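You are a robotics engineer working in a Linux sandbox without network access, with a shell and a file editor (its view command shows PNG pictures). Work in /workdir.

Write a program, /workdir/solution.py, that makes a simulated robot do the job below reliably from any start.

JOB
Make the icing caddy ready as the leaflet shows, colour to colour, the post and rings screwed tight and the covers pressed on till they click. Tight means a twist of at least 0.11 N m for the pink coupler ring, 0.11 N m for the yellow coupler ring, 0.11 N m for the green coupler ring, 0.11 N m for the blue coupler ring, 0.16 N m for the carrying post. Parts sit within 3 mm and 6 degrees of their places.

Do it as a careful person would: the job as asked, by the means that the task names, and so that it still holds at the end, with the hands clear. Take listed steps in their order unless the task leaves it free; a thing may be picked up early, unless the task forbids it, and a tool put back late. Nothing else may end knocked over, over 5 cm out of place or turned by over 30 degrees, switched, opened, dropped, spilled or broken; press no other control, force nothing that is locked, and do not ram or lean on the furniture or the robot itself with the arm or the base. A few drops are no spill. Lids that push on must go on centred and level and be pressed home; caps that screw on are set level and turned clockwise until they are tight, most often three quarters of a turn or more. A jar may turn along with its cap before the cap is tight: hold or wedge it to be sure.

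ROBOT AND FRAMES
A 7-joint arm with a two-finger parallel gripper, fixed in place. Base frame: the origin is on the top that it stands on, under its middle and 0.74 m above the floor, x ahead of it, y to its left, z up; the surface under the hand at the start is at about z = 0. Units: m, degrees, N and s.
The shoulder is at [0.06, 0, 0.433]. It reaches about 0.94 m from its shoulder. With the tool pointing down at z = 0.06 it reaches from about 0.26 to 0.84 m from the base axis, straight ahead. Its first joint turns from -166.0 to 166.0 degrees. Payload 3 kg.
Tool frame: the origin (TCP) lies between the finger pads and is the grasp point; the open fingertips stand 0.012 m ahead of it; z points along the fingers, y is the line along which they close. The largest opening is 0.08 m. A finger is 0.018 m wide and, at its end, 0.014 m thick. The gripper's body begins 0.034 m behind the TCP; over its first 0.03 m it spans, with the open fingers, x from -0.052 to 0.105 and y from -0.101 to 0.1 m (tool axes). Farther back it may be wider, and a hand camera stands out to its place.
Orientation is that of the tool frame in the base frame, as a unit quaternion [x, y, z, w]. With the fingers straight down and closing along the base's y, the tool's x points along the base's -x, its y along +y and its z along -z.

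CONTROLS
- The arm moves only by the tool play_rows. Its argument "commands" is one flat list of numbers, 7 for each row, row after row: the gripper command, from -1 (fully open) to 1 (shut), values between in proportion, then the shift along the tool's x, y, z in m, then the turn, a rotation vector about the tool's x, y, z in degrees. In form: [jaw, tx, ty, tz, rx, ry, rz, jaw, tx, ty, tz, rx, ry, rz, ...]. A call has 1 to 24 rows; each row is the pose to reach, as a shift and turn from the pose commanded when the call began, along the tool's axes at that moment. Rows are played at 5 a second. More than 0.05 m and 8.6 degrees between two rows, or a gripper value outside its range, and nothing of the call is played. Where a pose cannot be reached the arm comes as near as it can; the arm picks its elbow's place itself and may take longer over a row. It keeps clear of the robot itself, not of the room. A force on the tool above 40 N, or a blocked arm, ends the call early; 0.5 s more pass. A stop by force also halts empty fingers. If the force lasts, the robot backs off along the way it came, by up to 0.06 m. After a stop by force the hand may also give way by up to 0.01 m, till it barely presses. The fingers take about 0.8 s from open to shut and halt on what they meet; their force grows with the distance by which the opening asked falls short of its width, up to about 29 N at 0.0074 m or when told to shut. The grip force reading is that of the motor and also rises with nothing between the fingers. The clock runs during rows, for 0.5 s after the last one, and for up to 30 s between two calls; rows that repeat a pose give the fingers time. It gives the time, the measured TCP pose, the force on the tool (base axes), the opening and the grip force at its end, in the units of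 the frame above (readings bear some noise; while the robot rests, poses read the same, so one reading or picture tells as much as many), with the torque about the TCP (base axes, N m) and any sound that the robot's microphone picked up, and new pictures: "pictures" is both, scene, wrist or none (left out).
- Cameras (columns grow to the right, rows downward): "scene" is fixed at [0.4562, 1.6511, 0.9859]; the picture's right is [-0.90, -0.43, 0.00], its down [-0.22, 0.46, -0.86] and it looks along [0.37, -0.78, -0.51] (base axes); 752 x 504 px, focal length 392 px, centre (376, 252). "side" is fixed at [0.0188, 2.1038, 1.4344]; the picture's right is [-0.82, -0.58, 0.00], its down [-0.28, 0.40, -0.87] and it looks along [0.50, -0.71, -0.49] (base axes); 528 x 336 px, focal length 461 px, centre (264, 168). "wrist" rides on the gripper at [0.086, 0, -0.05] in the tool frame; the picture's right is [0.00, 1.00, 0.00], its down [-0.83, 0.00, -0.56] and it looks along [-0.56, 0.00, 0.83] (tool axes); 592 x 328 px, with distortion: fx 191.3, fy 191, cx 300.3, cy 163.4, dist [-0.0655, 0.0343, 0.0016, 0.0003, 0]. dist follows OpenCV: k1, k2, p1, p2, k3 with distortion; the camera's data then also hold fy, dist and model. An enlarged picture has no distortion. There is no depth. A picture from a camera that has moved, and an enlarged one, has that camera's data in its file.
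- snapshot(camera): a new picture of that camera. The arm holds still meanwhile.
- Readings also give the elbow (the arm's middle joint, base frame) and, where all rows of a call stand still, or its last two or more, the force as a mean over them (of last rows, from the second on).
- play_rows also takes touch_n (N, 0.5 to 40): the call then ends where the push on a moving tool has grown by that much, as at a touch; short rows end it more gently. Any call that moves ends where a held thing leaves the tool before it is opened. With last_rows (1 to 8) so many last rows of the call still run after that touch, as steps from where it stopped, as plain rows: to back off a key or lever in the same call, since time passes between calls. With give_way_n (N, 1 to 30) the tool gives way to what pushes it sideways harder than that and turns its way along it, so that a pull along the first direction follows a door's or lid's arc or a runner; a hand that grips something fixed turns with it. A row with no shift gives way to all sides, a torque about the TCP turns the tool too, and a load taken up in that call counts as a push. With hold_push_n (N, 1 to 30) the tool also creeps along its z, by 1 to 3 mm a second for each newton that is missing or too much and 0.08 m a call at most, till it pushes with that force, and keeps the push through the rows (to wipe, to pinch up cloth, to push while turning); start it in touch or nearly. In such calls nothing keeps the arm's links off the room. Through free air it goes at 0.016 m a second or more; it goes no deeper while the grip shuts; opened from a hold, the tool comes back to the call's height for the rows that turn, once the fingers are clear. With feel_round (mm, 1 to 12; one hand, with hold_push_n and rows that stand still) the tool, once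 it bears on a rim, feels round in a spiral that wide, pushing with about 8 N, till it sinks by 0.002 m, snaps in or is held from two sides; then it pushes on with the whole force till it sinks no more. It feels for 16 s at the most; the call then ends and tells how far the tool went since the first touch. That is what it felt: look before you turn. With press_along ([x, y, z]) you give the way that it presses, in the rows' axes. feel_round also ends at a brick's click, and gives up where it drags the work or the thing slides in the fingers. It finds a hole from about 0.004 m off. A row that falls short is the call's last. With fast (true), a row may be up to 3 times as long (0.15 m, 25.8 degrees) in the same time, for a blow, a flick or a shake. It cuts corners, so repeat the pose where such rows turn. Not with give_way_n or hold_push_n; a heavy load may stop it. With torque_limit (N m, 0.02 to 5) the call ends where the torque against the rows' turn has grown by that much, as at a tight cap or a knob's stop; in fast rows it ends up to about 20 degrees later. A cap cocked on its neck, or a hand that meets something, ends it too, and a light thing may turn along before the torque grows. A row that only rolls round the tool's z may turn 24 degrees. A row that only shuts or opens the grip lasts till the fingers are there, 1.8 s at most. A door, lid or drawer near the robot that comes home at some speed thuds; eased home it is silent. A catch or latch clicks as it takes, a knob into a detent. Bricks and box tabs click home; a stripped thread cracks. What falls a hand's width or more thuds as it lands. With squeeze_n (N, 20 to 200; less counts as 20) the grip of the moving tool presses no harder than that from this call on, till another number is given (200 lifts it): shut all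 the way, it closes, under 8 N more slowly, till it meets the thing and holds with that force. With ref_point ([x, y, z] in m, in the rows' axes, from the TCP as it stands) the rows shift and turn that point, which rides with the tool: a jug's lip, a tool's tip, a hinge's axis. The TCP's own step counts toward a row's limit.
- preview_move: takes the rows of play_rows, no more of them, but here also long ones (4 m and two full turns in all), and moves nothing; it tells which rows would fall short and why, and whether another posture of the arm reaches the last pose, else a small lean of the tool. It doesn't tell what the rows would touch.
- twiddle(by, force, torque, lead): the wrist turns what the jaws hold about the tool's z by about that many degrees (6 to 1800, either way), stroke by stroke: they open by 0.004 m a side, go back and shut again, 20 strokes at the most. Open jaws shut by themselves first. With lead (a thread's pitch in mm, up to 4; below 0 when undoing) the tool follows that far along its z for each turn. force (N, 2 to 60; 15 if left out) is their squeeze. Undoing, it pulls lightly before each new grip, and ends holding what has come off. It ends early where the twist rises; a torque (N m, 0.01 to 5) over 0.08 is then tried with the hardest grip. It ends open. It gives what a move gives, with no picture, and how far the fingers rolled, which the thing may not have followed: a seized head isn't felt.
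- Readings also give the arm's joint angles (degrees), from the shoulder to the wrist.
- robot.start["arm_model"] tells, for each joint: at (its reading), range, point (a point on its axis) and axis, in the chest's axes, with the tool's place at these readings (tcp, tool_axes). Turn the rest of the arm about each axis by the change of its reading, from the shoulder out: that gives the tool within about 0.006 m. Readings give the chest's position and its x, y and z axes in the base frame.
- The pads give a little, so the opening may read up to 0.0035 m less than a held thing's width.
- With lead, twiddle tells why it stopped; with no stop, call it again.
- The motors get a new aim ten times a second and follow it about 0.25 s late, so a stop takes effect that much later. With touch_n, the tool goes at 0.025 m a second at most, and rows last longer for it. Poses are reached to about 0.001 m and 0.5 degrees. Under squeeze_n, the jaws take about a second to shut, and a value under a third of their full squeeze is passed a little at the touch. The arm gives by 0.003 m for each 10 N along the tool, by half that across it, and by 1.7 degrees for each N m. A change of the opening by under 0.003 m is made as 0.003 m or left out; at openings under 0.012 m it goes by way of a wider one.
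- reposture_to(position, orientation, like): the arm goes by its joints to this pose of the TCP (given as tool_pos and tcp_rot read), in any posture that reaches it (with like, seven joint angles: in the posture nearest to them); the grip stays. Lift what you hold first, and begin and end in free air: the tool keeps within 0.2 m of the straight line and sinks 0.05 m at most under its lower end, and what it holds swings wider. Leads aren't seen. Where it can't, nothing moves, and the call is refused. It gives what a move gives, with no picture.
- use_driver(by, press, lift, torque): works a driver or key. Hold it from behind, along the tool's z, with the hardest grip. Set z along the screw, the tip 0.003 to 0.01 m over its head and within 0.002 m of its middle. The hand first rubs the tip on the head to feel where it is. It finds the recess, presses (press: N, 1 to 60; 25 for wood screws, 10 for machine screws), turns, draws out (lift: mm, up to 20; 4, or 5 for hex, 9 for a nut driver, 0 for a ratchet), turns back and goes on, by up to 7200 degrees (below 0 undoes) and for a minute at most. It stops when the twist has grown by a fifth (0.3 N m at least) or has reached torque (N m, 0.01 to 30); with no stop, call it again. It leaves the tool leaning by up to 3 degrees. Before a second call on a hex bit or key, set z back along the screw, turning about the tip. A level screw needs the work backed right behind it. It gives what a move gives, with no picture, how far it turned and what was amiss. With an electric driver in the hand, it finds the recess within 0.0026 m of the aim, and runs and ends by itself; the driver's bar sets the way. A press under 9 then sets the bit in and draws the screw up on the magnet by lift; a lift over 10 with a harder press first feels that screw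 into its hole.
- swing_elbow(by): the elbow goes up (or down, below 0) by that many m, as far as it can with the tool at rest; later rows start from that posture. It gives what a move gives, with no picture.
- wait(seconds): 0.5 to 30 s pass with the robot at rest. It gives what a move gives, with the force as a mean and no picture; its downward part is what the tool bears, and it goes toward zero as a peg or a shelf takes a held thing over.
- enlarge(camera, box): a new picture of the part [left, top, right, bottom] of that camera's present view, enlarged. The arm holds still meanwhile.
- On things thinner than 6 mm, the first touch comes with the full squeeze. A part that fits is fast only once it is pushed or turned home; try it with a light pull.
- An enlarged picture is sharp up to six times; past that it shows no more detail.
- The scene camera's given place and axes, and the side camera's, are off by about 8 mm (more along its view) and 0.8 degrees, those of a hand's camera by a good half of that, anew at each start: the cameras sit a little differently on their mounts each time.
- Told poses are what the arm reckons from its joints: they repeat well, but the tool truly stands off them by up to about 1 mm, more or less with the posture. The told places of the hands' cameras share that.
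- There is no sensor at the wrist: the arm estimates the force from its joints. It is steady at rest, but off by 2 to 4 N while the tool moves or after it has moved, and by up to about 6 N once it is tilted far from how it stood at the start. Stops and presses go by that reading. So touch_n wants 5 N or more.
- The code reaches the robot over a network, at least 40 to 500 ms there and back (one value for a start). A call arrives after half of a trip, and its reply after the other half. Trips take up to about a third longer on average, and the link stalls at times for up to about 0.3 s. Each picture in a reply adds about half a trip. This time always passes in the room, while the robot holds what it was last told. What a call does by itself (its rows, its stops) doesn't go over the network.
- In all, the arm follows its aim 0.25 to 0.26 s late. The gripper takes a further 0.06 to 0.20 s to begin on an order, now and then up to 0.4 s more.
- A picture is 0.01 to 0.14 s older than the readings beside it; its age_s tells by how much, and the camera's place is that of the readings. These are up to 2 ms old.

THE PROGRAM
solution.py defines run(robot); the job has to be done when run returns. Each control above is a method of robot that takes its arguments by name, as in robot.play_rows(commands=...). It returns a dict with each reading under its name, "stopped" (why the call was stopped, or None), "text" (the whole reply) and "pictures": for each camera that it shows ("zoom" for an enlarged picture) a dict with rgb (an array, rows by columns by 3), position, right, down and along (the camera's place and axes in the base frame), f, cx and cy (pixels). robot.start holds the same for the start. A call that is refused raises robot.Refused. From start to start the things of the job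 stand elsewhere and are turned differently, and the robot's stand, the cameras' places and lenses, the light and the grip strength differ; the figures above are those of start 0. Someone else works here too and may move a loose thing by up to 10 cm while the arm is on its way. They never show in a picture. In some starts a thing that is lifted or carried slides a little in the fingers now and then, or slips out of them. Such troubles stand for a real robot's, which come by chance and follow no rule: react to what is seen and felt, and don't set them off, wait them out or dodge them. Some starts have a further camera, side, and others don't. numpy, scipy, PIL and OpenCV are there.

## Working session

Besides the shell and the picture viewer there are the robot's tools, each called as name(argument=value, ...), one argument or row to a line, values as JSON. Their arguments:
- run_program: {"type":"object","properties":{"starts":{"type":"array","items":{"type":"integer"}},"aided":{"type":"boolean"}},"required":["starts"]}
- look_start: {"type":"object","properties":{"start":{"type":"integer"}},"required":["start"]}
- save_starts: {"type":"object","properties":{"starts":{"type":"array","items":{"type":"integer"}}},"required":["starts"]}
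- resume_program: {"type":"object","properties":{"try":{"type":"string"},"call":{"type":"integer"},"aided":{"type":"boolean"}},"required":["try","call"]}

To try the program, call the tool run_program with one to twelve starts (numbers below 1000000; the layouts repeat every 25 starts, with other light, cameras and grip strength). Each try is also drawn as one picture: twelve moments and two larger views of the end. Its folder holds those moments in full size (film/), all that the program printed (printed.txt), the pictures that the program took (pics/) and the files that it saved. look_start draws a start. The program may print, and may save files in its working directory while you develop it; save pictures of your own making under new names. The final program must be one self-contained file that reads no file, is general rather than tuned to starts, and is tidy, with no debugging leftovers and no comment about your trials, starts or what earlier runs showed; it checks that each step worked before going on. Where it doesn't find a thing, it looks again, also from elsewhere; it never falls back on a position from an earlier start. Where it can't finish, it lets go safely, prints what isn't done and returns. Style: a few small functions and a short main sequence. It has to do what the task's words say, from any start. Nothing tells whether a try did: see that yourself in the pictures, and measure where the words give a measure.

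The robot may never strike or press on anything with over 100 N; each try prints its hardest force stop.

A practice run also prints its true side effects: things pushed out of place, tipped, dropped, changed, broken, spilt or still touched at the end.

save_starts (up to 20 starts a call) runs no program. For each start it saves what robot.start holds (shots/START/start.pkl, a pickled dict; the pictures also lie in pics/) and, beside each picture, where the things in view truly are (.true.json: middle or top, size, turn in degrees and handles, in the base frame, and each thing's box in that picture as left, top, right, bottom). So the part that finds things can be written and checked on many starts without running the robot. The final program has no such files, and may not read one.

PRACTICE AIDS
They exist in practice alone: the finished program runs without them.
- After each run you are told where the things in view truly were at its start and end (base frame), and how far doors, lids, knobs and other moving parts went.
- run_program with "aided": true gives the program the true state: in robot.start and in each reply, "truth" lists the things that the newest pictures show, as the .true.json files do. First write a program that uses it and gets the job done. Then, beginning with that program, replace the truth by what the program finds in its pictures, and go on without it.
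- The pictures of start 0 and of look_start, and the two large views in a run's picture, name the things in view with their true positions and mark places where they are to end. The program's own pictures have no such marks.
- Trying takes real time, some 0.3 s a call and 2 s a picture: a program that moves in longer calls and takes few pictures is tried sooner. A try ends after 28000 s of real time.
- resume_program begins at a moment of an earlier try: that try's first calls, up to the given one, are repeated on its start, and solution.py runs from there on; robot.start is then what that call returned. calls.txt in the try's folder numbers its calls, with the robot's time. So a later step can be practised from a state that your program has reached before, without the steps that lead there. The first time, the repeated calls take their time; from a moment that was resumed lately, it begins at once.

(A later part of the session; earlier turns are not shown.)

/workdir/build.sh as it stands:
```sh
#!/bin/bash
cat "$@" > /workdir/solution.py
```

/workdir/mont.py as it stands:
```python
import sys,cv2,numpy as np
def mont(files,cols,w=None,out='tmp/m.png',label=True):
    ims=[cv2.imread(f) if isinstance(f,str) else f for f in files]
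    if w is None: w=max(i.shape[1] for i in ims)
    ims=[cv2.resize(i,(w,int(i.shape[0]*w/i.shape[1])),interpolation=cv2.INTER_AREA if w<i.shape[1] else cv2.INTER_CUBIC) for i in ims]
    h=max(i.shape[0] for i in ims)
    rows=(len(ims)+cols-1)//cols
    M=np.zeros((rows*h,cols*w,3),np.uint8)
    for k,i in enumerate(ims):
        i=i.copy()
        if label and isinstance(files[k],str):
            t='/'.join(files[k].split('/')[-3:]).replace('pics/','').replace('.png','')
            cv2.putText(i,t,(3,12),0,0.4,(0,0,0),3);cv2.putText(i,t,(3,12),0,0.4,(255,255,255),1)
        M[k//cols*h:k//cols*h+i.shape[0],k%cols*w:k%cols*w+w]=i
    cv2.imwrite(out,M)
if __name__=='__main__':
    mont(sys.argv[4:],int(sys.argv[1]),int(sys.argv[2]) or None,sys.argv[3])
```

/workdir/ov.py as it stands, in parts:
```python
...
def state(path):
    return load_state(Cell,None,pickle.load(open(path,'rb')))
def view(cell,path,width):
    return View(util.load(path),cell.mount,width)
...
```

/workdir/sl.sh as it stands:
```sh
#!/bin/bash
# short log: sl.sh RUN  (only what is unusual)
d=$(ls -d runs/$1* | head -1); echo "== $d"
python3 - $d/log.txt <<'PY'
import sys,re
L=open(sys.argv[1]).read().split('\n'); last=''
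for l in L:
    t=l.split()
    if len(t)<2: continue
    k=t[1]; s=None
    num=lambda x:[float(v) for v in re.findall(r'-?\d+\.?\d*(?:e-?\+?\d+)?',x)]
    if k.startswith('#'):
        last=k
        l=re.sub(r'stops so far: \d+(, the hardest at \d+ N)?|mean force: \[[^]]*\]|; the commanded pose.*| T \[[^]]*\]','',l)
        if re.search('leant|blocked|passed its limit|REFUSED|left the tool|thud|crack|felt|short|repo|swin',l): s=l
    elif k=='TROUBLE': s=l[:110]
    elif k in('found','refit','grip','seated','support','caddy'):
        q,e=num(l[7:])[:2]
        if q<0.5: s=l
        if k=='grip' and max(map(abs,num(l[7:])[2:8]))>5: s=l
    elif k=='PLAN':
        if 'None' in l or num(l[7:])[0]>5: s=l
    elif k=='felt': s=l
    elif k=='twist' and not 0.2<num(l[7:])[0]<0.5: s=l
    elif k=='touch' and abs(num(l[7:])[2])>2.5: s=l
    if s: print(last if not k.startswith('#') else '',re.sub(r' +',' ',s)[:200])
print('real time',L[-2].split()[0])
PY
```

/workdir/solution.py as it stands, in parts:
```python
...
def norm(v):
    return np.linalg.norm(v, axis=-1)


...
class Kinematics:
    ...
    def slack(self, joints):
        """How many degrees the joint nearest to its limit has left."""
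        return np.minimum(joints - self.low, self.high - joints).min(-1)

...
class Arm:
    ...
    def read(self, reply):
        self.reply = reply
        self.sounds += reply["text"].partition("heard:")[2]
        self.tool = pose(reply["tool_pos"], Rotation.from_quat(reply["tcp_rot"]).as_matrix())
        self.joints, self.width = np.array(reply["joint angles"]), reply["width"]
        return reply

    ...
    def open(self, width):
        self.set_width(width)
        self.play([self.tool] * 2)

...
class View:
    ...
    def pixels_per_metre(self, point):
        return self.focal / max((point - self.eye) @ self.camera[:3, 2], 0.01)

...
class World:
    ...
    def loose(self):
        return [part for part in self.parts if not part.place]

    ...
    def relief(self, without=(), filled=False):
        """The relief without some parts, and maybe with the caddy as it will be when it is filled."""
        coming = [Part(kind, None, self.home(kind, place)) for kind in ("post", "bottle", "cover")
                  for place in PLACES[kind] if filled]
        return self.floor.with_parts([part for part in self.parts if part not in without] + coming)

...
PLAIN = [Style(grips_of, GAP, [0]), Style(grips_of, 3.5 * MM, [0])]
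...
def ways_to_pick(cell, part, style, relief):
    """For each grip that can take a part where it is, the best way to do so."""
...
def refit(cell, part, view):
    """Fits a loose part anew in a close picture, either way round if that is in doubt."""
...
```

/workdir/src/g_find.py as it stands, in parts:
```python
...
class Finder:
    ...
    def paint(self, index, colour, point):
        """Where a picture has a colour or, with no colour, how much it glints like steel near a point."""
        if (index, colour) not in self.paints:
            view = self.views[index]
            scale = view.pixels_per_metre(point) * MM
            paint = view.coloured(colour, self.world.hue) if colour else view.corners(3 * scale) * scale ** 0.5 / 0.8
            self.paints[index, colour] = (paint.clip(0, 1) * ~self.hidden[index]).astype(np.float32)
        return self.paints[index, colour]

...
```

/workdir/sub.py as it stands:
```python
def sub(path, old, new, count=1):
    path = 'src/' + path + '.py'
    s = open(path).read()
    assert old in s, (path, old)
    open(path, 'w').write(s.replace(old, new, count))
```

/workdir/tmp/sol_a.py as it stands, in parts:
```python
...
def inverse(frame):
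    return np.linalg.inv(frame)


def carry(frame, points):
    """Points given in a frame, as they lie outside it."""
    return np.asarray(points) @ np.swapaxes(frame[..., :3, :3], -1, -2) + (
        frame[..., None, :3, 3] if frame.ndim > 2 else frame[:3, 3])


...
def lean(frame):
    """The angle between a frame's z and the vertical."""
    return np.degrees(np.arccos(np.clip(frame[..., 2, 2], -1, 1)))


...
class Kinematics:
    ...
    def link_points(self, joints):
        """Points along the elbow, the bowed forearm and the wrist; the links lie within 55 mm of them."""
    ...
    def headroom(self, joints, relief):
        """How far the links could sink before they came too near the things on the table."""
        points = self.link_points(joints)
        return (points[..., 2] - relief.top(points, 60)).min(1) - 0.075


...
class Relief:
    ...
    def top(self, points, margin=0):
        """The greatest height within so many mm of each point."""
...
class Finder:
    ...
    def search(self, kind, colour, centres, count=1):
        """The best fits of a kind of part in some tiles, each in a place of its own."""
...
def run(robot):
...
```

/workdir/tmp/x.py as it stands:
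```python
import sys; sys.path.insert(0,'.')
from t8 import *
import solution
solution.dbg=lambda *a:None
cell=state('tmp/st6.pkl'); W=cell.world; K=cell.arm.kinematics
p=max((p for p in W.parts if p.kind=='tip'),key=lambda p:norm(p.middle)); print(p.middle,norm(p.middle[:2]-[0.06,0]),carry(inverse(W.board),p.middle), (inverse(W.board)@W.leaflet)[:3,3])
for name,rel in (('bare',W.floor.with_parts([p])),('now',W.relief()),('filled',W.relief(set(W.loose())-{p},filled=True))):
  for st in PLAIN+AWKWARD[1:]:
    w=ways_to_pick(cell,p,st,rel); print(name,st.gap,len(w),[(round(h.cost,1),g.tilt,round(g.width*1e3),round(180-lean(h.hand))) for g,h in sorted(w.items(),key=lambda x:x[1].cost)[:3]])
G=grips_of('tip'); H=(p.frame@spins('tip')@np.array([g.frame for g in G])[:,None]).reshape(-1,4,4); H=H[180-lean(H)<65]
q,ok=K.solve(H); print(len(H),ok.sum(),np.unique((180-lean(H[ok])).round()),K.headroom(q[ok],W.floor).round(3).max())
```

```bash
cd /workdir && cat >> tmp/x.py <<'EOF'
Hk=H[ok]; qk=q[ok]; hr=K.headroom(qk,W.floor)
for i in np.argsort(-hr)[[0,10,40]]:
    P=K.link_points(qk[i:i+1])[0]; print(qk[i].round(),round(180-lean(Hk[i])),hr[i].round(3)); print(np.c_[carry(inverse(W.board),P),W.floor.top(P,60)].T.round(2))
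print(K.low,K.high)
EOF
python3 tmp/x.py | tail -16
```

```text
[ 34.  86.   5.  48.  31.  12. -46.] 38 -0.009
[[-0.22 -0.22 -0.21 -0.16 -0.11 -0.08 -0.02  0.01  0.08 -0.31 -0.29]
 [ 0.11  0.07  0.03  0.08  0.15  0.22  0.26  0.36  0.26  0.11  0.13]
 [ 0.17  0.19  0.21  0.25  0.27  0.28  0.32  0.37  0.38  0.2   0.23]
 [ 0.01  0.05  0.05  0.05  0.08  0.21  0.26  0.26  0.26  0.01  0.01]]
[35. 87.  0. 44.  1. 19. -2.] 30 -0.011
[[-0.24 -0.21 -0.19 -0.14 -0.1  -0.08 -0.03  0.01  0.08 -0.3  -0.29]
 [ 0.11  0.08  0.04  0.09  0.15  0.22  0.26  0.36  0.26  0.07  0.08]
 [ 0.18  0.18  0.18  0.22  0.26  0.28  0.32  0.37  0.37  0.22  0.25]
 [ 0.01  0.05  0.05  0.05  0.09  0.21  0.26  0.26  0.26  0.01  0.01]]
[  36.   88.   -1.   40.  -17.   23. -152.] 30 -0.016
[[-0.24 -0.21 -0.18 -0.13 -0.09 -0.08 -0.02  0.01  0.08 -0.29 -0.27]
 [ 0.11  0.08  0.05  0.1   0.16  0.22  0.26  0.36  0.26  0.05  0.05]
 [ 0.19  0.17  0.16  0.2   0.24  0.28  0.32  0.36  0.36  0.22  0.25]
 [ 0.01  0.05  0.05  0.05  0.1   0.21  0.26  0.26  0.26  0.01  0.01]]
[-162.  -97. -162.   28. -162.  -31. -207.] [162.  97. 162. 172. 162. 177. 117.]
```

```bash
cd /workdir && python3 - <<'EOF'
from sub import sub
sub('f_plan','''        reached &= kinematics.headroom(joints[left], relief) > 0
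        strain = (np.maximum(0, 25 - kinematics.slack(joints[left])) / 12) ** 2
''','''        lack = np.maximum(0, -kinematics.headroom(joints[left], relief)) / 0.02
        reached &= lack < 1
        strain = 8 * lack + (np.maximum(0, 25 - kinematics.slack(joints[left])) / 12) ** 2
''')
sub('i_move','''    return [part for part in world.loose() if part.kind not in ("post", "bottle") and norm(part.middle - world.caddy[:3, 3]) < 0.35
            and not ways_to_pick(cell, part, PLAIN[0], world.relief(set(world.loose()) - {part}, filled=True))]
''','''    return [part for part in world.loose() if part.kind not in ("post", "bottle")
            and not ways_to_pick(cell, part, PLAIN[0], world.relief(set(world.loose()) - {part}, filled=True))]
''')
EOF
./build.sh src/[a-z]_*.py dev.py; python3 t4.py tmp/st6.pkl | cut -c1-150
cat > tmp/x.py <<'EOF'
import sys,re; sys.path.insert(0,'.')
from t8 import *
import solution
d='runs/018_start0'; L=open(d+'/log.txt').read().split('\n'); pics=sorted(glob.glob(d+'/pics/*_zoom.png')); n=0; st=None
solution.dbg=lambda *a:print('  ',*a) if a[0]=='refit' else G.append(a[1])
for l in L:
    t=l.split()
    if len(t)>2 and t[2]=='pic': n+=1
    if len(t)>2 and t[1]=='STATE': st=int(t[2])
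    if len(t)>2 and t[1]=='PLAN': plan=l
    if len(t)>2 and t[1:3]==['refit','tip']:
        cell=state(f'{d}/state_{st:04d}.pkl'); v=view(cell,pics[n-1],0.032); G=[]
        p=min((p for p in cell.world.loose() if p.kind=='tip'),key=lambda p:norm(p.middle-v.tool[:3,3]))
        print(l[7:40]); refit(cell,p,v); print('   glint',G[:2],v.pixels_per_metre(p.middle))
EOF
python3 tmp/x.py | cut -c1-110
```

```text
tmp/st6.pkl []
  green cover   r0.52 lean  90 -> None   cost  5.8 tilt   90 w 35/43 pick lean 15 put lean  0/ 90 9.7s
  post          r0.78 lean  88 -> None   cost  5.9 tilt  -82 w 32/44 pick lean 16 put lean  6/ 88 8.7s
  yellow bottle r0.83 lean  90 -> yellow cost  9.2 tilt   52 w 25/37 pick lean 40 put lean 53/  0 4.1s
  tip           r0.90 lean   0 -> blue   cost 13.4 tilt   37 w 16/28 pick lean 38 put lean 38/  0 2.9s
  green cover   r0.57 lean  90 -> green  cost  6.0 tilt   45 w 28/40 pick lean 45 put lean 45/  0 0.3s
  all placed in 19 moves
refit tip 0.701 32.8 [-0.49 -0.15
   refit tip 0.7013068046227798 32.842441703883 [-0.49 -0.15  0.  ] [-0.   -0.    3.53]
   glint [array([0.66], dtype=float32)] 3773.985214053033
refit tip 0.764 39.7 [-0.64 -0.21
   refit tip 0.7639715465821836 39.67289857745801 [-0.64 -0.21 -0.  ] [-0.   -0.   11.81]
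   glint [array([0.71], dtype=float32)] 3779.1479366698554
refit tip 0.699 33.2 [ 0.12 -0.46
   refit tip 0.69910972038423 33.20117896264951 [ 0.12 -0.46 -0.  ] [ 0.    0.   -4.74]
   glint [array([0.62], dtype=float32)] 3763.612254237777
refit tip 0.685 31.3 [ 0.23 -0.25
   refit tip 0.6846698361906092 31.313681980966997 [ 0.23 -0.25 -0.  ] [-0.  0.  0.]
   glint [array([0.55], dtype=float32)] 3780.712208925722
refit tip 0.588 20.1 [ 1.11 -0.28
   refit tip 0.573207186187314 18.53316892204259 [ 1.11 -0.28  0.  ] [ 0.   -0.   -1.61]
   glint [array([0.44], dtype=float32), array([0.43], dtype=float32)] 3815.361624606927
refit tip 0.764 39.7 [ 3.42 -2.25
   refit tip 0.7644103366629725 39.720726696263995 [ 3.42 -2.25 -0.  ] [-0.   -0.   12.82]
   glint [array([0.57], dtype=float32), array([0.62], dtype=float32)] 3824.0496666726344
refit tip 0.771 41.1 [ 1.81 -4.74
   refit tip 0.7705677449949742 41.1330196944421 [ 1.81 -4.74 -0.  ] [-0. -0. -5.]
   glint [array([0.69], dtype=float32)] 3688.2122419578627
```

```bash
cd /workdir && sed -i 's#scale \*\* 0.5 / 0.8#scale ** 0.5 / 0.75#; /dbg("glint"/d' src/g_find.py && ./build.sh src/[a-z]_*.py dev.py && python3 -c "import solution"
```

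```text
(no output)
```

run_program(
  starts=[9,6],
)

```text
start 9: the program ran to its end; ended at 1214 s after 514 calls; force stops 0; side effects: none; picture: runs/020_start9/film.png
truly, at the start (base frame, m): pink icing bottle middle [0.671, 0.012, 0.065], turned -154.0 degrees; star piping tip middle [0.701, 0.279, 0.032], turned -64.0 degrees; yellow icing bottle middle [0.748, 0.107, 0.065], turned 24.0 degrees; star piping tip middle [0.557, 0.088, 0.032], turned -150.0 degrees; green icing bottle middle [0.892, 0.068, 0.065], turned 48.0 degrees; star piping tip middle [0.786, 0.21, 0.032], turned -14.0 degrees; blue icing bottle middle [0.915, -0.11, 0.022], turned 165.0 degrees; star piping tip middle [0.716, 0.196, 0.032], turned -90.0 degrees; pink coupler ring middle [0.29, 0.397, 0.023], turned -121.0 degrees; pink tip cover middle [0.375, 0.421, 0.028], turned 27.0 degrees; yellow coupler ring middle [0.523, 0.507, 0.023], turned 117.0 degrees; yellow tip cover middle [0.39, 0.285, 0.028], turned -172.0 degrees; green coupler ring middle [0.285, 0.489, 0.023], turned -81.0 degrees; green tip cover middle [0.333, 0.548, 0.028], turned -81.0 degrees; blue coupler ring middle [0.337, 0.346, 0.023], turned 171.0 degrees; blue tip cover middle [0.657, 0.346, 0.028], turned 109.0 degrees
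truly, at the end (base frame, m): pink icing bottle middle [0.639, 0.138, 0.075], turned -46.0 degrees; yellow icing bottle middle [0.582, 0.194, 0.075], turned 135.0 degrees; green icing bottle middle [0.5, 0.277, 0.075], turned -45.0 degrees; blue icing bottle middle [0.445, 0.333, 0.075], turned -136.0 degrees; pink coupler ring middle [0.639, 0.138, 0.113], turned 18.0 degrees; pink tip cover middle [0.639, 0.138, 0.139], turned -32.0 degrees; yellow coupler ring middle [0.582, 0.194, 0.113], turned -112.0 degrees; yellow tip cover middle [0.582, 0.194, 0.139], turned -53.0 degrees; green coupler ring middle [0.5, 0.277, 0.113], turned -117.0 degrees; green tip cover middle [0.5, 0.277, 0.139], turned -167.0 degrees; blue coupler ring middle [0.445, 0.333, 0.113], turned -69.0 degrees; blue tip cover middle [0.445, 0.333, 0.139], turned 18.0 degrees; carrying post middle [0.541, 0.236, 0.11], turned -41.0 degrees; icing caddy middle [0.546, 0.24, 0.038], turned 135.0 degrees; icing caddy leaflet middle [0.307, 0.123, 0.133], turned 133.0 degrees; icing work board middle [0.566, 0.262, 0.013], turned 135.0 degrees
The caddy is ready.

start 6: the program ran to its end; ended at 569 s after 220 calls; force stops 1, the hardest at 40 N; side effects: none; picture: runs/020_start6/film.png
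truly, at the start (base frame, m): pink icing bottle middle [0.712, 0.58, 0.065], turned 28.0 degrees; star piping tip middle [0.2, 0.683, 0.032], turned 121.0 degrees; yellow icing bottle middle [0.776, 0.302, 0.022], turned -82.0 degrees; star piping tip middle [0.752, 0.492, 0.032], turned -102.0 degrees; green icing bottle middle [0.685, 0.393, 0.065], turned 0.0 degrees; star piping tip middle [0.124, 0.635, 0.032], turned 73.0 degrees; blue icing bottle middle [0.679, 0.483, 0.065], turned -132.0 degrees; star piping tip middle [0.424, 0.398, 0.032], turned -18.0 degrees; pink coupler ring middle [-0.008, 0.495, 0.023], turned -72.0 degrees; pink tip cover middle [0.003, 0.557, 0.028], turned 73.0 degrees; yellow coupler ring middle [0.009, 0.695, 0.017], turned 139.0 degrees; yellow tip cover middle [0.103, 0.582, 0.028], turned -107.0 degrees; green coupler ring middle [0.28, 0.658, 0.023], turned 164.0 degrees; green tip cover middle [0.292, 0.431, 0.028], turned -44.0 degrees; blue coupler ring middle [0.094, 0.467, 0.023], turned -86.0 degrees; blue tip cover middle [0.38, 0.667, 0.028], turned -66.0 degrees
truly, at the end (base frame, m): pink icing bottle middle [0.503, 0.499, 0.075], turned 90.0 degrees; star piping tip middle [0.423, 0.5, 0.134], turned 94.0 degrees; yellow icing bottle middle [0.423, 0.499, 0.075], turned -90.0 degrees; star piping tip middle [0.772, 0.521, 0.032], turned -138.0 degrees; green icing bottle middle [0.307, 0.5, 0.075], turned 0.0 degrees; star piping tip middle [0.306, 0.499, 0.134], turned -156.0 degrees; blue icing bottle middle [0.227, 0.5, 0.075], turned 90.0 degrees; star piping tip middle [0.503, 0.499, 0.134], turned 90.0 degrees; pink coupler ring middle [-0.008, 0.495, 0.023], turned -72.0 degrees; pink tip cover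 middle [0.009, 0.558, 0.028], turned 12.0 degrees; yellow coupler ring middle [0.009, 0.695, 0.017], turned 140.0 degrees; yellow tip cover middle [0.103, 0.576, 0.028], turned -86.0 degrees; green coupler ring middle [0.28, 0.658, 0.023], turned 164.0 degrees; green tip cover middle [-0.147, 0.553, 0.014], turned -94.0 degrees; blue coupler ring middle [0.094, 0.467, 0.023], turned -86.0 degrees; blue tip cover middle [0.376, 0.662, 0.028], turned -125.0 degrees
Trouble: the fingers did not get the tip
Not done: tip (blue), ring (pink), ring (yellow), ring (green), ring (blue), cover (pink), cover (yellow), cover (green), cover (blue)
```

```bash
cd /workdir && ./sl.sh 020_start9 | cut -c1-200; ./sl.sh 020_start6 | cut -c1-220; grep -n -B12 -A3 TROUBLE runs/020_start6/log.txt | sed -E 's/ T \[[^]]*\]//; s/mean force.*//' | cut -c1-230
```

```text
== runs/020_start9
#40  120 PLAN yellow cover None 4.69 90 0.035 0.043 [0.39 0.28 0.03] 90
#43  151 PLAN yellow cover None 4.69 90 0.035 0.043 [0.39 0.29 0.03] 90
#54  189 PLAN post None 6.46 -90 0.012 0.024 [0.8 0.16 0.03] 88.3
  245 #71 swin {'by': 0.3} -> t196.0 [376.2 505.1 148.5] F [1.4, 1.0, 0.1] w44.0 q [ 70 34 -9 118 -71 28 -53] out of reach, approached as far as the arm can: row 1
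  486 #125 swin {'by': 0.3} -> t344.1 [638.3 138.8 159.3] F [-0.1, 1.6, -2.5] w23.8 q [ 7 33 6 117 -7 31 -117] out of reach, approached as far as the arm can: row 1
#144  539 PLAN blue bottle None 11.8 -135 0.044 0.056 [ 0.92 -0.11 0.02] 90
  546 #147 swin {'by': 0.3} -> t389.3 [887.7 -79.7 147.4] F [1.9, 0.8, -0.3] w55.7 q [ 9 68 -20 66 -41 25 -92] out of reach, approached as far as the arm can: row 1
#159  580 PLAN blue bottle blue 5.69 60 0.044 0.056 [0.73 0. 0.04] 90
  612 #169 swin {'by': 0.3} -> t443.9 [447.9 338.3 166.1] F [0.5, 1.6, -2.1] w42.8 q [ 36 56 9 76 -8 108 -178] out of reach, approached as far as the arm can: row 1
  635 #178 swin {'by': 0.3} -> t463.6 [556.8 86.3 146.1] F [0.5, 1.8, -1.4] w31.9 q [ 30 26 -18 135 21 21 -74] out of reach, approached as far as the arm can: row 1
  652 #185 swin {'by': 0.3} -> t477.2 [641.4 137.4 169. ] F [-0.7, 1.6, -0.8] w19.0 q [ 29 33 -15 116 15 33 18] out of reach, approached as far as the arm can: row 1
  676 #194 swin {'by': 0.3} -> t497.7 [700.3 278.9 143.9] F [-0.1, 0.1, 0.3] w32.2 q [ 9 54 18 80 -16 56 -156] out of reach, approached as far as the arm can: row 1
  716 #208 swin {'by': 0.3} -> t524.3 [715.5 197.1 143.5] F [0.0, 2.1, -0.7] w31.9 q [ 8 51 11 85 -11 53 -174] out of reach, approached as far as the arm can: row 1
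  764 #223 swin {'by': 0.3} -> t558.7 [785.5 210.6 142.4] F [1.3, 1.5, -3.2] w31.9 q [ 30 62 -20 68 22 54 85] out of reach, approached as far as the arm can: row 1
  802 #239 swin {'by': 0.3} -> t592.8 [336.2 345.9 141.6] F [1.7, 1.7, -1.1] w47.3 q [ 23 22 22 145 -30 16 -152] out of reach, approached as far as the arm can: row 1
  829 #248 swin {'by': 0.3} -> t612.9 [443.8 332.3 192.6] F [0.4, 0.9, 0.7] w34.2 q [ 66 20 -23 135 16 27 44] out of reach, approached as far as the arm can: row 1
#266  932 twist 0.5
  962 #278 swin {'by': 0.3} -> t695.6 [584.2 195. 192.7] F [0.3, 0.0, 0.0] w34.2 q [ 40 26 -18 125 15 32 24] out of reach, approached as far as the arm can: row 1
  979 #286 swin {'by': 0.3} -> t709.1 [582.2 193.1 189.2] F [1.1, 0.3, -1.6] w44.2 q [ 39 26 -18 125 15 31 17] out of reach, approached as far as the arm can: row 1
#296  1036 twist -0.01
#307  1105 twist 0.03
  1165 #322 swin {'by': 0.3} -> t800.0 [290.9 397. 142.5] F [1.1, -1.1, 0.1] w47.0 q [ 35 23 20 143 -26 17 -128] out of reach, approached as far as the arm can: row 1
  1188 #330 swin {'by': 0.3} -> t819.4 [639.4 138.5 192.1] F [1.5, 0.0, 0.2] w34.4 q [ 27 30 -14 117 12 35 20] out of reach, approached as far as the arm can: row 1
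  1212 #339 swin {'by': 0.3} -> t840.5 [638.3 138.3 189. ] F [1.4, -0.1, -2.0] w44.5 q [ 6 29 7 117 -7 34 -154] out of reach, approached as far as the arm can: row 1
#347  1263 twist 0
#354  1316 twist 0.68
  1341 #364 swin {'by': 0.3} -> t908.4 [499.5 276.3 191.7] F [0.6, 1.2, -0.4] w33.9 q [ 7 22 24 133 -18 28 -120] out of reach, approached as far as the arm can: row 1
#368  1354 touch [0.6 0.11 3.37] [0.7, 0.2, -0.4]
  1361 #372 swin {'by': 0.3} -> t921.7 [501.9 277.5 190.2] F [1.0, 0.8, 0.5] w43.7 q [ 4 22 26 132 -20 28 -126] out of reach, approached as far as the arm can: row 1
#386  1443 twist 0.02
#391  1472 twist 0.15
#398  1514 twist -0.01
#405  1552 twist 0.18
#419  1587 support tip 0.499 3.95 [-1.1 0.33 -0.04]
  1727 #471 swin {'by': 0.3} -> t1140.2 [498.2 276.7 229.4] F [1.9, 0.6, 1.1] w27.2 q [110 43 -74 143 -54 -2 118] out of reach, approached as far as the arm can: row 1
real time 1829
== runs/020_start6
#40  120 PLAN green cover None 4.56 90 0.035 0.043 [0.29 0.43 0.03] 90
#42  151 PLAN green cover None 4.54 90 0.035 0.043 [0.29 0.43 0.03] 90
#45  162 refit green cover 0.482 5.47 [-0. 0.44 -0. ] [0. 0. 0.73]
#54  195 PLAN post None 5.87 -82.5 0.032 0.044 [0.61 0.48 0.03] 88.3
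#102  436 PLAN yellow bottle yellow 9.11 52.5 0.025 0.037 [0.78 0.3 0.02] 90
  470 #113 swin {'by': 0.3} -> t331.7 [423.3 493.1 211.4] F [-1.5, -1.4, -1.5] w23.6 q [ 33 29 15 120 89 36 -139] out of reach, approached as far as the arm can: row 1
  493 #122 swin {'by': 0.3} -> t352.1 [678.1 482.1 159.1] F [-0.1, 0.8, -0.3] w37.4 q [ 45 66 -12 54 13 60 75] out of reach, approached as far as the arm can: row 1
  534 #137 swin {'by': 0.3} -> t386.0 [684.1 393.2 158.8] F [-0.5, 0.2, 0.9] w37.1 q [ 28 51 5 85 -7 37 -174] out of reach, approached as far as the arm can: row 1
  594 #160 play 13r j1.00 [18.9 -0.3 25.3] [-0.1 -0. -0.1] {'touch_n': 7} -> t432.2 [502.2 497.8 117.1] F [-0.5, -1.5, -0.6] w23.6 q [ 16 52 32 106 39 18 -107] | stopped in row 12: the force on the too
  652 #184 swin {'by': 0.3} -> t478.4 [423.1 498.6 207.4] F [0.4, 0.4, -0.1] w19.4 q [ 37 31 17 112 -14 39 -117] out of reach, approached as far as the arm can: row 1 | 
  698 #199 swin {'by': 0.3} -> t511.3 [306.9 499.3 166. ] F [-0.4, 1.1, 1.2] w18.9 q [ 81 29 -16 124 16 29 68] out of reach, approached as far as the arm can: row 1 | 
#205  716 PLAN tip blue 13.8 30 0.016 0.028 [0.75 0.49 0.03] 0.00057
#211  729 TROUBLE the fingers did not get the tip
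#219  744 found tip 0.0757 -69.4 [0.64 0.63 0.02] 107 0
real time 773
316-   712 #205 pic
317-   712 seated tip 0.773 41.4 [ 0.08 -0.19  0.8 ] 0.508
318-   712 STATE 205
319-   716 options tip blue 0.006 [np.float64(13.8), np.float64(17.8)]
320-   716 PLAN tip blue 13.8 30 0.016 0.028 [0.75 0.49 0.03] 0.00057
321-   723 #206 play 23r j0.30 [-429.3  103.3   28.9] [-16.9 -25.9 -60.6]  -> t528.1 [747.3 488.8 160.3] F [0.1, -0.8, -0.2] w27.9 q [ 31  66   6  65   6  20 -21] 
322-   724 #207 play 4r j0.30 [32.1 -0.5 54.1] [ 0.1 -0.1  0.3]  -> t529.6 [747.1 487.9  97.6] F [0.8, -0.7, 1.6] w27.9 q [ 32  75   6  57   6  18 -20] 
323-   725 #208 pic
324-   725 refit tip 0.729 34.9 [0.   0.37 0.  ] [-0.    0.   -0.13]
325-   726 #209 play 3r j0.30 [12.5  0.2 21.9] [-0.2  0.1 -0.1]  -> t531.2 [747.  488.5  72.1] F [0.3, 0.8, 1.4] w27.9 q [ 32  80   6  52   6  19 -21] 
326-   728 #210 play 3r j0.30 [15.1 -0.2 25.6] [-0.2  0.1 -0.1] {'touch_n': 9} -> t533.5 [746.1 487.8  42.5] F [0.5, -0.7, 0.7] w27.9 q [ 32  87   7  44   5  21 -22] 
327-   729 #211 play 2r j1.00 [ 0.  0. -0.] [0. 0. 0.]  -> t535.0 [746.1 487.8  42.5] F [0.8, 0.6, 0.0] w0.0 q [ 32  87   7  44   5  21 -22] 
328:   729 TROUBLE the fingers did not get the tip
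329-   729 STATE 211
330-   731 #212 play 7r j0.70 [-24.8   0.3 -43.4] [0. 0. 0.]  -> t537.2 [746.5 488.1  92.2] F [0.2, 0.1, 0.7] w12.1 q [ 31  76   7  56   6  19 -21] 
331-   735 #213 play 24r j0.70 [ -60.7   12.1 -207.2] [  -3.2   18.7 -108.3]  -> t542.9 [704.3 458.4 302.7] F [0.4, -0.1, 0.1] w12.1 q [  24   44   16   81  -28   40 -101] stops so far: 1, the hardest at 40 N
```

```bash
cd /workdir && cat > pic.py <<'EOF'
# pic.py RUN cols width CALL... : montage of the pictures taken at these (my) call numbers
import sys,glob,re
from mont import mont
import cv2
def pics_of(run):
    d=glob.glob(f'runs/{run}')[0]; P=sorted(glob.glob(d+'/pics/*_zoom.png'),key=lambda p:int(re.search(r'(\d+)_zoom',p)[1]))
    N=[int(l.split()[1][1:]) for l in open(d+'/log.txt') if l.split()[2:3]==['pic']]
    return dict(zip(N,P[-len(N):]))
if __name__=='__main__':
    P=pics_of(sys.argv[1]); import subprocess
    subprocess.run(['python3','mont.py',sys.argv[2],sys.argv[3],'tmp/a.png']+[P[int(n)] for n in sys.argv[4:]])
EOF
sed -n 331,345p runs/020_start6/log.txt | sed -E 's/ T \[[^]]*\]//; s/mean force.*//' | cut -c1-150; grep -n "hardest at" runs/020_start6/log.txt | head -1 | cut -c1-400; python3 pic.py 020_start6 2 700 208 $(sed -n 331,345p runs/020_start6/log.txt | grep pic | sed -E 's/.*#([0-9]+).*/\1/')
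```

```text
   735 #213 play 24r j0.70 [ -60.7   12.1 -207.2] [  -3.2   18.7 -108.3]  -> t542.9 [704.3 458.4 302.7] F [0.4, -0.1, 0.1] w12.1 q [  24   44   16   8
   737 #214 play 7r j0.70 [ 12.8  21.3 -58.5] [ -4.8   2.7 -27.5]  -> t544.9 [685.7 428.  355. ] F [-0.2, 0.9, 0.8] w12.1 q [  22   34   17   87  -32 
   738 #215 pic
   740 #216 play 7r j0.70 [ -27.5 -130.3  -11.3] [-0.2 -0.  -0.2]  -> t547.5 [656.2 558.5 355.6] F [0.1, 0.4, 0.6] w12.1 q [  36   49   17   62  -34  
   741 #217 pic
   742 #218 play 6r j0.70 [73.8 70.4 29.7] [0.  0.1 0.1]  -> t549.9 [735.7 488.3 355.9] F [0.7, 0.4, 1.1] w12.1 q [  29   52   17   56  -32   58 -129]
   743 #219 pic
   744 found tip 0.81 135 [0.77 0.52 0.03] 0.00136 0
   744 found tip 0.0757 -69.4 [0.64 0.63 0.02] 107 0
   744 STATE 219
   773 #220 play 7r j0.70 [ 18.7   0.1 -46.4] [0. 0. 0.]  -> t569.3 [735.1 487.8 406.1] F [-0.6, 1.0, 0.2] w12.1 q [  30   51   17   51  -30   64 -131
242:   594 #160 play 13r j1.00 [18.9 -0.3 25.3] [-0.1 -0.  -0.1] {'touch_n': 7} -> t432.2 [502.2 497.8 117.1] F [-0.5, -1.5, -0.6] T [0.23, -0.3, -0.09] w23.6 q [  16   52   32  106   39   18 -107] stops so far: 1, the hardest at 40 N | stopped in row 12: the force on the tool passed its limit at 40 N (the readings are from after the stop); the commanded pose is now the measured one
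```

View /workdir/tmp/a.png

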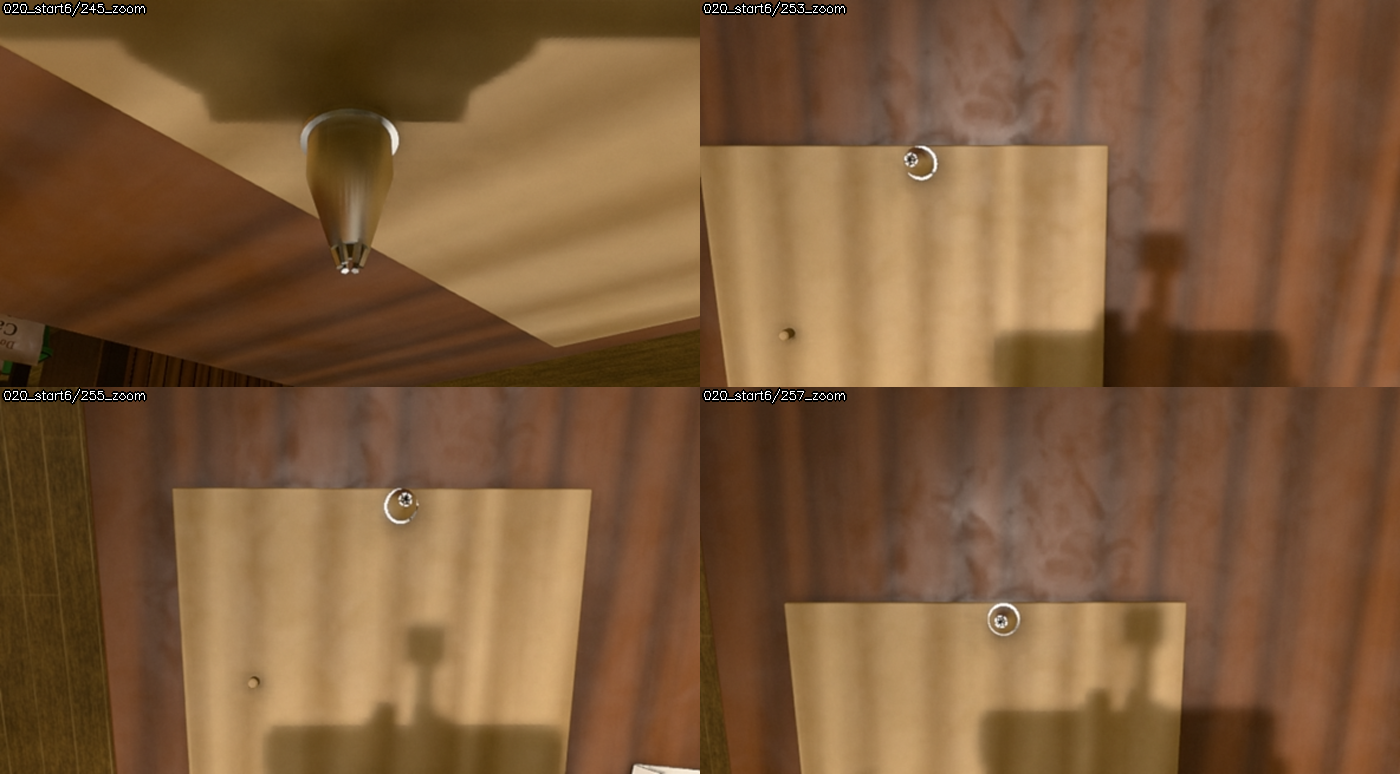

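```bash
cd /workdir && awk '/#36[6-9] |#3[7-9][0-9] |#40[0-9] |twist|screw|seated/' runs/020_start9/log.txt | awk '$1>1345 && $1<1575' | sed -E "s/mean force.*//; s/ q \[[^]]*\]//; s/\{'hold_push_n': 4, 'torque_limit': 0.25\}/HP/; s/ +/ /g; s/the commanded pose.*//" | cut -c1-190
```

```text
 1346 #367 play 3r j1.00 [ 0.9 -0.2 11.7] [-0.3 -0.3 0. ] -> t911.5 [501.1 277.6 171.1] F [1.0, 1.6, 0.8] T [-0.14, 0.17, 0.06] w33.9 
 1354 #368 play 20r j1.00 [ 0.5 0.3 51.7] [ 0.1 -0. 0. ] {'touch_n': 7} -> t915.7 [502. 277.2 127.8] F [0.7, 0.2, -0.4] T [0.08, -0.09, 0.07] w33.6 stopped in row 18: the force on the tool c
 1357 #369 play 7r j-0.18 [ -0.4 -0.1 -50. ] [-0. 0. -0.] -> t918.0 [501.4 276.7 177.9] F [0.6, 0.5, -0.2] T [0.13, 0.06, -0.14] w46.8 
 1358 #370 pic
 1358 seated green ring 0.682 32.5 [ 0.22 -0.13 5.04] 0.128
 1360 #371 play 7r j-0.10 [ -0. -0.4 -11.4] [-0.2 0.5 -7.1] -> t920.6 [501.9 277.5 190.2] F [1.0, 0.8, 0.5] T [0.05, 0.27, -0.09] w43.7 
 1361 #372 swin {'by': 0.3} -> t921.7 [501.9 277.5 190.2] F [1.0, 0.8, 0.5] T [0.05, 0.28, -0.1] w43.7 out of reach, approached as far as the arm can: row 1
 1362 #373 play 4r j-0.10 [-0.2 0.7 64.7] [-0.2 0. -0.1] -> t923.2 [501.3 276.5 124.6] F [-1.0, -0.3, -0.3] T [0.41, -0.01, 0.12] w43.7 
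 1367 #374 play 2r j1.00 [-0. -0. 0.] [0. 0. 0.] -> t925.1 [501.3 276.5 124.7] F [-0.6, 0.2, -0.1] T [0.36, -0.03, 0.18] w33.9 
 1374 #375 play 6r j1.00 [-0. 0. 0.] [ 0. 0. 82.5] HP -> t927.0 [501. 276.6 123.8] F [1.6, 0.7, 3.0] T [0.08, 0.22, -0.08] w33.9 
 1381 #376 play 9r j1.00 [-0.5 -0.6 -1.7] [ 0.5 -0.4 -82.7] -> t930.8 [502.2 276.9 123.7] F [1.0, 0.5, 0.3] T [0.01, 0.08, 0.01] w33.9 
 1381 screw green ring 82.5 637
 1388 #377 play 6r j1.00 [-0. -0. 0.] [ 0. -0. 82.5] HP -> t932.7 [501.8 276.4 123.4] F [0.4, 0.6, 3.0] T [-0.1, 0.15, 0.07] w33.9 
 1394 #378 play 9r j1.00 [-0.7 0.2 -2.1] [ -0.1 0. -82.5] -> t936.0 [502.3 277.4 124.9] F [1.2, 1.1, -0.7] T [0.1, 0.19, -0.06] w34.2 
 1394 screw green ring 82.5 555
 1401 #379 play 6r j1.00 [0. 0. 0.] [ 0. 0. 82.5] HP -> t937.9 [502. 277. 124.5] F [-0.9, -2.5, 4.1] T [0.16, -0.15, -0.06] w34.2 
 1409 #380 play 9r j1.00 [-0.1 0.4 -1. ] [ 0.2 -0.1 -82.2] -> t942.1 [501.2 278. 124.6] F [-0.3, -0.6, 1.3] T [0.18, -0.09, -0.05] w34.4 
 1409 screw green ring 82.5 473
 1416 #381 play 6r j1.00 [ 0. -0. -0.] [ 0. 0. 82.5] HP -> t944.0 [501.3 277.2 123.9] F [-1.1, -0.6, 2.8] T [0.15, -0.06, 0.08] w34.4 
 1423 #382 play 9r j1.00 [ 0.1 -0.3 -1.6] [ -0.6 0.2 -83.1] -> t947.8 [501.5 277.2 124.2] F [0.0, -0.7, 0.3] T [0.15, 0.06, -0.21] w33.9 
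 1423 screw green ring 82.5 390
 1427 #383 play 6r j1.00 [ 0. -0. 0.] [-0. -0. 82.5] HP -> t949.2 [501.7 276.9 124. ] F [1.7, -1.0, -0.1] T [0.32, 0.43, -0.08] w33.9 stopped in row 3: the torque grew by the amount asked; 
 1434 #384 play 7r j1.00 [-0.2 -0.1 -1.5] [ 0.2 0.2 -26.7] -> t952.5 [501.3 276.9 124.9] F [-0.5, 1.2, 0.4] T [0.13, -0.14, 0.06] w33.6 
 1434 screw green ring 82.5 360
 1440 #385 play 6r j1.00 [0. 0. 0.] [ 0. -0. 25.] -> t954.4 [501.5 277. 124.8] F [0.0, -2.2, -0.5] T [0.1, 0.04, -0.1] w33.6 
 1443 #386 play 2r j-0.10 [0. 0. 0.] [ 0. 0. -0.] -> t955.7 [501.5 277.4 125.1] F [1.7, 0.1, -1.1] T [0.17, 0.0, -0.12] w43.7 
 1443 twist 0.02
 1447 #387 play 7r j1.00 [ 0.2 0.2 -0.4] [ -0.1 -0.1 -25.1] -> t958.4 [501.7 277.2 125.3] F [1.1, 0.6, -1.1] T [0.12, 0.13, -0.18] w33.6 
 1457 #388 play 6r j1.00 [-0. -0. 0.] [-0. -0. 82.5] HP -> t961.2 [501.1 276.1 125. ] F [0.6, -1.8, 1.7] T [0.18, -0.01, -0.2] w33.6 stopped in row 6: the torque grew by the amount asked; 
 1463 #389 play 9r j1.00 [-0.9 -0.5 -0.5] [ 0.1 0.2 -78.4] -> t964.5 [501.3 277. 124.8] F [1.5, -0.3, -0.2] T [0.16, 0.23, -0.21] w34.4 
 1463 screw green ring 82.5 281
 1469 #390 play 6r j1.00 [0. 0. 0.] [ 0. 0. 25.] -> t966.4 [501.2 276.8 125.2] F [0.8, -0.3, -0.3] T [0.04, 0.16, 0.06] w34.4 
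 1472 #391 play 2r j-0.10 [-0. -0. 0.] [-0. -0. -0.] -> t968.1 [501.4 277.1 125.3] F [1.0, -0.6, -1.6] T [0.19, -0.06, -0.09] w44.5 
 1472 twist 0.15
 1476 #392 play 7r j1.00 [ 0.2 -0.1 -0.2] [ 0. 0.1 -24.9] -> t970.8 [501.6 277. 125. ] F [-0.2, -0.1, -0.7] T [0.11, -0.19, -0.03] w34.2 
 1483 #393 play 6r j1.00 [0. 0. 0.] [ 0. 0. 82.5] HP -> t972.7 [501.8 276.5 124.5] F [-2.1, -2.0, 5.2] T [0.28, 0.1, 0.03] w34.2 
 1491 #394 play 9r j1.00 [-0.6 0.2 -1. ] [ -0.1 0.1 -82.9] -> t976.4 [501.9 277.7 123.7] F [1.6, -0.8, 0.3] T [0.02, 0.08, -0.17] w33.9 
 1491 screw green ring 82.5 198
 1498 #395 play 6r j1.00 [0. 0. 0.] [-0. -0. 82.5] HP -> t978.4 [501.4 277.3 123.5] F [-0.3, -0.8, -0.8] T [0.25, -0.09, -0.05] w33.9 stopped in row 5: the torque grew by the amount asked; 
 1505 #396 play 7r j1.00 [ 0.3 0. -2. ] [ 0.5 -0.1 -39.5] -> t981.8 [502. 277.4 125.7] F [1.1, 1.6, -0.6] T [-0.06, 0.09, -0.08] w34.4 
 1505 screw green ring 82.5 159
 1512 #397 play 6r j1.00 [0. 0. 0.] [ 0. 0. 25.] -> t983.7 [502.1 276.8 125.5] F [1.9, -0.8, -1.6] T [0.04, 0.2, 0.03] w34.4 
 1514 #398 play 2r j-0.10 [ 0. 0. -0.] [-0. 0. 0.] -> t985.0 [502.1 276.8 125.5] F [1.9, -0.4, -1.6] T [0.07, 0.21, 0.04] w44.5 
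 1514 twist -0.01
 1519 #399 play 7r j1.00 [-0.6 0. 0. ] [ -0.1 -0.1 -24.9] -> t988.1 [501.7 277.3 125.4] F [2.6, -0.5, 0.5] T [0.12, 0.09, -0.02] w34.2 
 1527 #400 play 6r j1.00 [0. 0. 0.] [ 0. -0. 82.5] HP -> t990.0 [501.6 277.4 124.9] F [-0.7, -3.4, 4.0] T [0.31, 0.15, 0.16] w33.9 
 1534 #401 play 9r j1.00 [ 0.3 0. -0.6] [ 0.3 0.4 -82.9] -> t993.1 [501.3 276.9 124.4] F [0.8, -0.6, -0.7] T [0.28, 0.05, -0.07] w33.6 
 1534 screw green ring 82.5 75.8
 1538 #402 play 6r j1.00 [0. 0. 0.] [-0. 0. 82.5] HP -> t994.3 [501.6 276.5 124.2] F [-0.9, -0.6, 0.4] T [0.19, -0.28, 0.08] w34.2 stopped in row 3: the torque grew by the amount asked; 
 1544 #403 play 6r j1.00 [-0.2 -0.5 -1.3] [ 0.2 -0.5 -11.5] -> t996.9 [501.2 276.7 125.5] F [0.5, 0.0, -2.1] T [0.05, 0.12, -0.07] w33.6 
 1544 screw green ring 82.5 45.8
 1550 #404 play 6r j1.00 [0. 0. 0.] [ 0. -0. 25.] -> t998.8 [501.1 276.6 125.2] F [0.3, -1.1, 0.9] T [0.05, 0.16, 0.29] w34.2 
 1552 #405 play 2r j-0.10 [0. 0. 0.] [ 0. -0. -0.] -> t1000.1 [501.7 277.2 125.1] F [0.7, 2.5, 0.3] T [-0.02, -0.02, 0.11] w44.2 
 1552 twist 0.18
 1554 #406 play 7r j-0.10 [ 0.1 -0.2 -50. ] [ 0. -0. 0.] -> t1002.2 [501.2 276.9 175.7] F [1.6, -0.8, 0.3] T [0.35, 0.2, -0.3] w44.2 
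 1555 #407 pic
 1555 seated green ring 0.557 11.3 [-1.11 -0.37 -0.5 ] 0.509
 1560 #408 play 18r j-0.10 [116.9 -98.1 2.6] [ 10.5 -18. 61.3] -> t1007.4 [652.9 297.1 172.7] F [2.5, -1.4, 0.1] T [0.28, 0.07, 0.15] w44.2 
 1561 #409 pic
```

```bash
cd /workdir && sed -n '384,386p' runs/020_start9/calls.txt | cut -c1-300; for r in 018_start0 020_start9 020_start6; do grep -E "twist|screw" runs/$r/log.txt | awk '{ if ($2=="twist") printf("[T %s] ",$3); else { k=$3 $4; if ($3=="post") k="post"; if (k!=last) printf("\n%s stroke %s: ",k,$(NF-1)); last=k; printf("%s ",$NF)} }'; echo; done
```

```text
384 952.5 s play_rows
385 954.4 s play_rows
386 955.7 s play_rows

post stroke 270: 1.17e+03 900 630 360 90 2.69 [T 0.3] 
bluering stroke 270: 690 [T 0] 420 150 21.1 [T 0.6] 
pinkring stroke 270: 449 180 -12.8 [T 0.34] 
yellowring stroke 75: 645 570 494 419 344 269 195 119 44.6 -7.6 [T 0.33] 
greenring stroke 75: 644 570 495 420 345 270 195 120 44.9 -3.57 [T 0.4] 

post stroke 270: 1.17e+03 900 630 360 90.2 15 [T 0.22] 
bluering stroke 270: 450 180 -6.54 [T 0.5] 
yellowring stroke 82.5: 637 555 504 [T -0.01] 422 339 257 227 [T 0.03] 144 61.9 31.9 [T 0.27] 
pinkring stroke 270: 450 342 [T 0] 71.7 19.6 [T 0.68] 
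greenring stroke 82.5: 637 555 473 390 360 [T 0.02] 281 [T 0.15] 198 159 [T -0.01] 75.8 45.8 [T 0.18] 

post stroke 270: 1.17e+03 900 630 360 89.9 21.3 [T 0.37] 
```

```bash
cd /workdir && grep -B1 -h " swin " runs/020_start9/log.txt runs/020_start6/log.txt | grep -v '^--' | sed -E 's/^ *[0-9]+ (#[0-9]+) .* q (\[[^]]*\]).*/\1 \2/; s/ +/ /g' | paste - - | head -30; grep -A3 -B4 "#471 " runs/020_start9/log.txt | sed -E 's/ F \[.* w/ w/' | cut -c1-170; grep -h "swin" runs/01[0-8]*/log.txt | cut -c1-200 | head -5; ls exp*.py
```

```text
#70 [ 93 39 -33 121 -51 16 -64]	#71 [ 70 34 -9 118 -71 28 -53]
#124 [ -6 35 19 116 -21 33 -108]	#125 [ 7 33 6 117 -7 31 -117]
#146 [ 9 68 -20 66 -41 25 -92]	#147 [ 9 68 -20 66 -41 25 -92]
#168 [ 17 64 37 74 -26 113 -165]	#169 [ 36 56 9 76 -8 108 -178]
#177 [ 30 26 -18 135 21 21 -74]	#178 [ 30 26 -18 135 21 21 -74]
#184 [ 47 38 -33 115 34 37 6]	#185 [ 29 33 -15 116 15 33 18]
#193 [ 4 56 25 80 -22 57 -153]	#194 [ 9 54 18 80 -16 56 -156]
#207 [ 0 52 20 84 -20 55 -169]	#208 [ 8 51 11 85 -11 53 -174]
#222 [ 38 66 -34 67 36 57 79]	#223 [ 30 62 -20 68 22 54 85]
#238 [ 12 25 32 144 -42 20 -143]	#239 [ 23 22 22 145 -30 16 -152]
#247 [ 66 20 -23 135 16 27 44]	#248 [ 66 20 -23 135 16 27 44]
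#277 [ 40 26 -18 125 15 32 24]	#278 [ 40 26 -18 125 15 32 24]
#285 [ 39 26 -18 125 15 31 17]	#286 [ 39 26 -18 125 15 31 17]
#321 [ 24 26 30 142 -38 20 -120]	#322 [ 35 23 20 143 -26 17 -128]
#329 [ 37 31 -23 116 20 36 15]	#330 [ 27 30 -14 117 12 35 20]
#338 [ -8 31 22 117 -20 36 -146]	#339 [ 6 29 7 117 -7 34 -154]
#363 [ 7 22 24 133 -18 28 -120]	#364 [ 7 22 24 133 -18 28 -120]
#371 [ 4 22 26 132 -20 28 -126]	#372 [ 4 22 26 132 -20 28 -126]
#470 [110 44 -74 144 -49 -2 115]	#471 [110 43 -74 143 -54 -2 118]
#112 [-16 59 64 128 15 3 -95]	#113 [ 33 29 15 120 89 36 -139]
#121 [ 55 71 -33 53 35 64 68]	#122 [ 45 66 -12 54 13 60 75]
#136 [ 11 55 27 84 -33 42 -160]	#137 [ 28 51 5 85 -7 37 -174]
#183 [ 37 31 17 112 -14 39 -117]	#184 [ 37 31 17 112 -14 39 -117]
#198 [ 91 31 -26 124 26 31 61]	#199 [ 81 29 -16 124 16 29 68]
  1711 #467 play 3r j0.00 [-22.    0.4  21. ] [-0.3 -0.2 -0.1] {'touch_n': 9} -> t1130.8 [335.4 539.3  29.5] w40.3 q [47 58  8 97 56 48 36] mean force: [-0.72, 0.67, -1.0
  1714 #468 play 2r j1.00 [0. 0. 0.] [0. 0. 0.]  -> t1132.3 [335.4 539.4  29.6] w27.2 q [47 58  8 97 56 48 36] mean force: [-1.0, 1.01, -0.68]
  1724 #469 play 24r j1.00 [ -55.8 -133.1 -337.9] [  0.1 -89.2 -19.8]  -> t1137.9 [498.9 277.5 229.3] w27.2 q [110  44 -74 144 -49  -2 114] 
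  1726 #470 play 2r j1.00 [ 0.6 -0.4  0.1] [ 0.1 -0.1  0. ]  -> t1139.0 [498.1 276.8 229.4] w27.2 q [110  44 -74 144 -49  -2 115] 
  1727 #471 swin {'by': 0.3} -> t1140.2 [498.2 276.7 229.4] w27.2 q [110  43 -74 143 -54  -2 118] out of reach, approached as far as the arm can: row 1
  1730 #472 play 3r j1.00 [26.9  0.8 26.8] [-0.1  0.2  0.3]  -> t1141.5 [498.5 277.4 191.3] w27.2 q [106  52 -70 142 -49  -8 120] mean force: [1.41, 0.42, 0.19]
  1731 #473 pic
  1731 grip green cover 0.912 42 [ 1.25 -0.42 -0.3 ] [-0.4  -0.71 -0.01]
exp1.py
exp10.py
exp2.py
exp3.py
exp4.py
exp5.py
exp6.py
exp7.py
exp8.py
exp9.py
```

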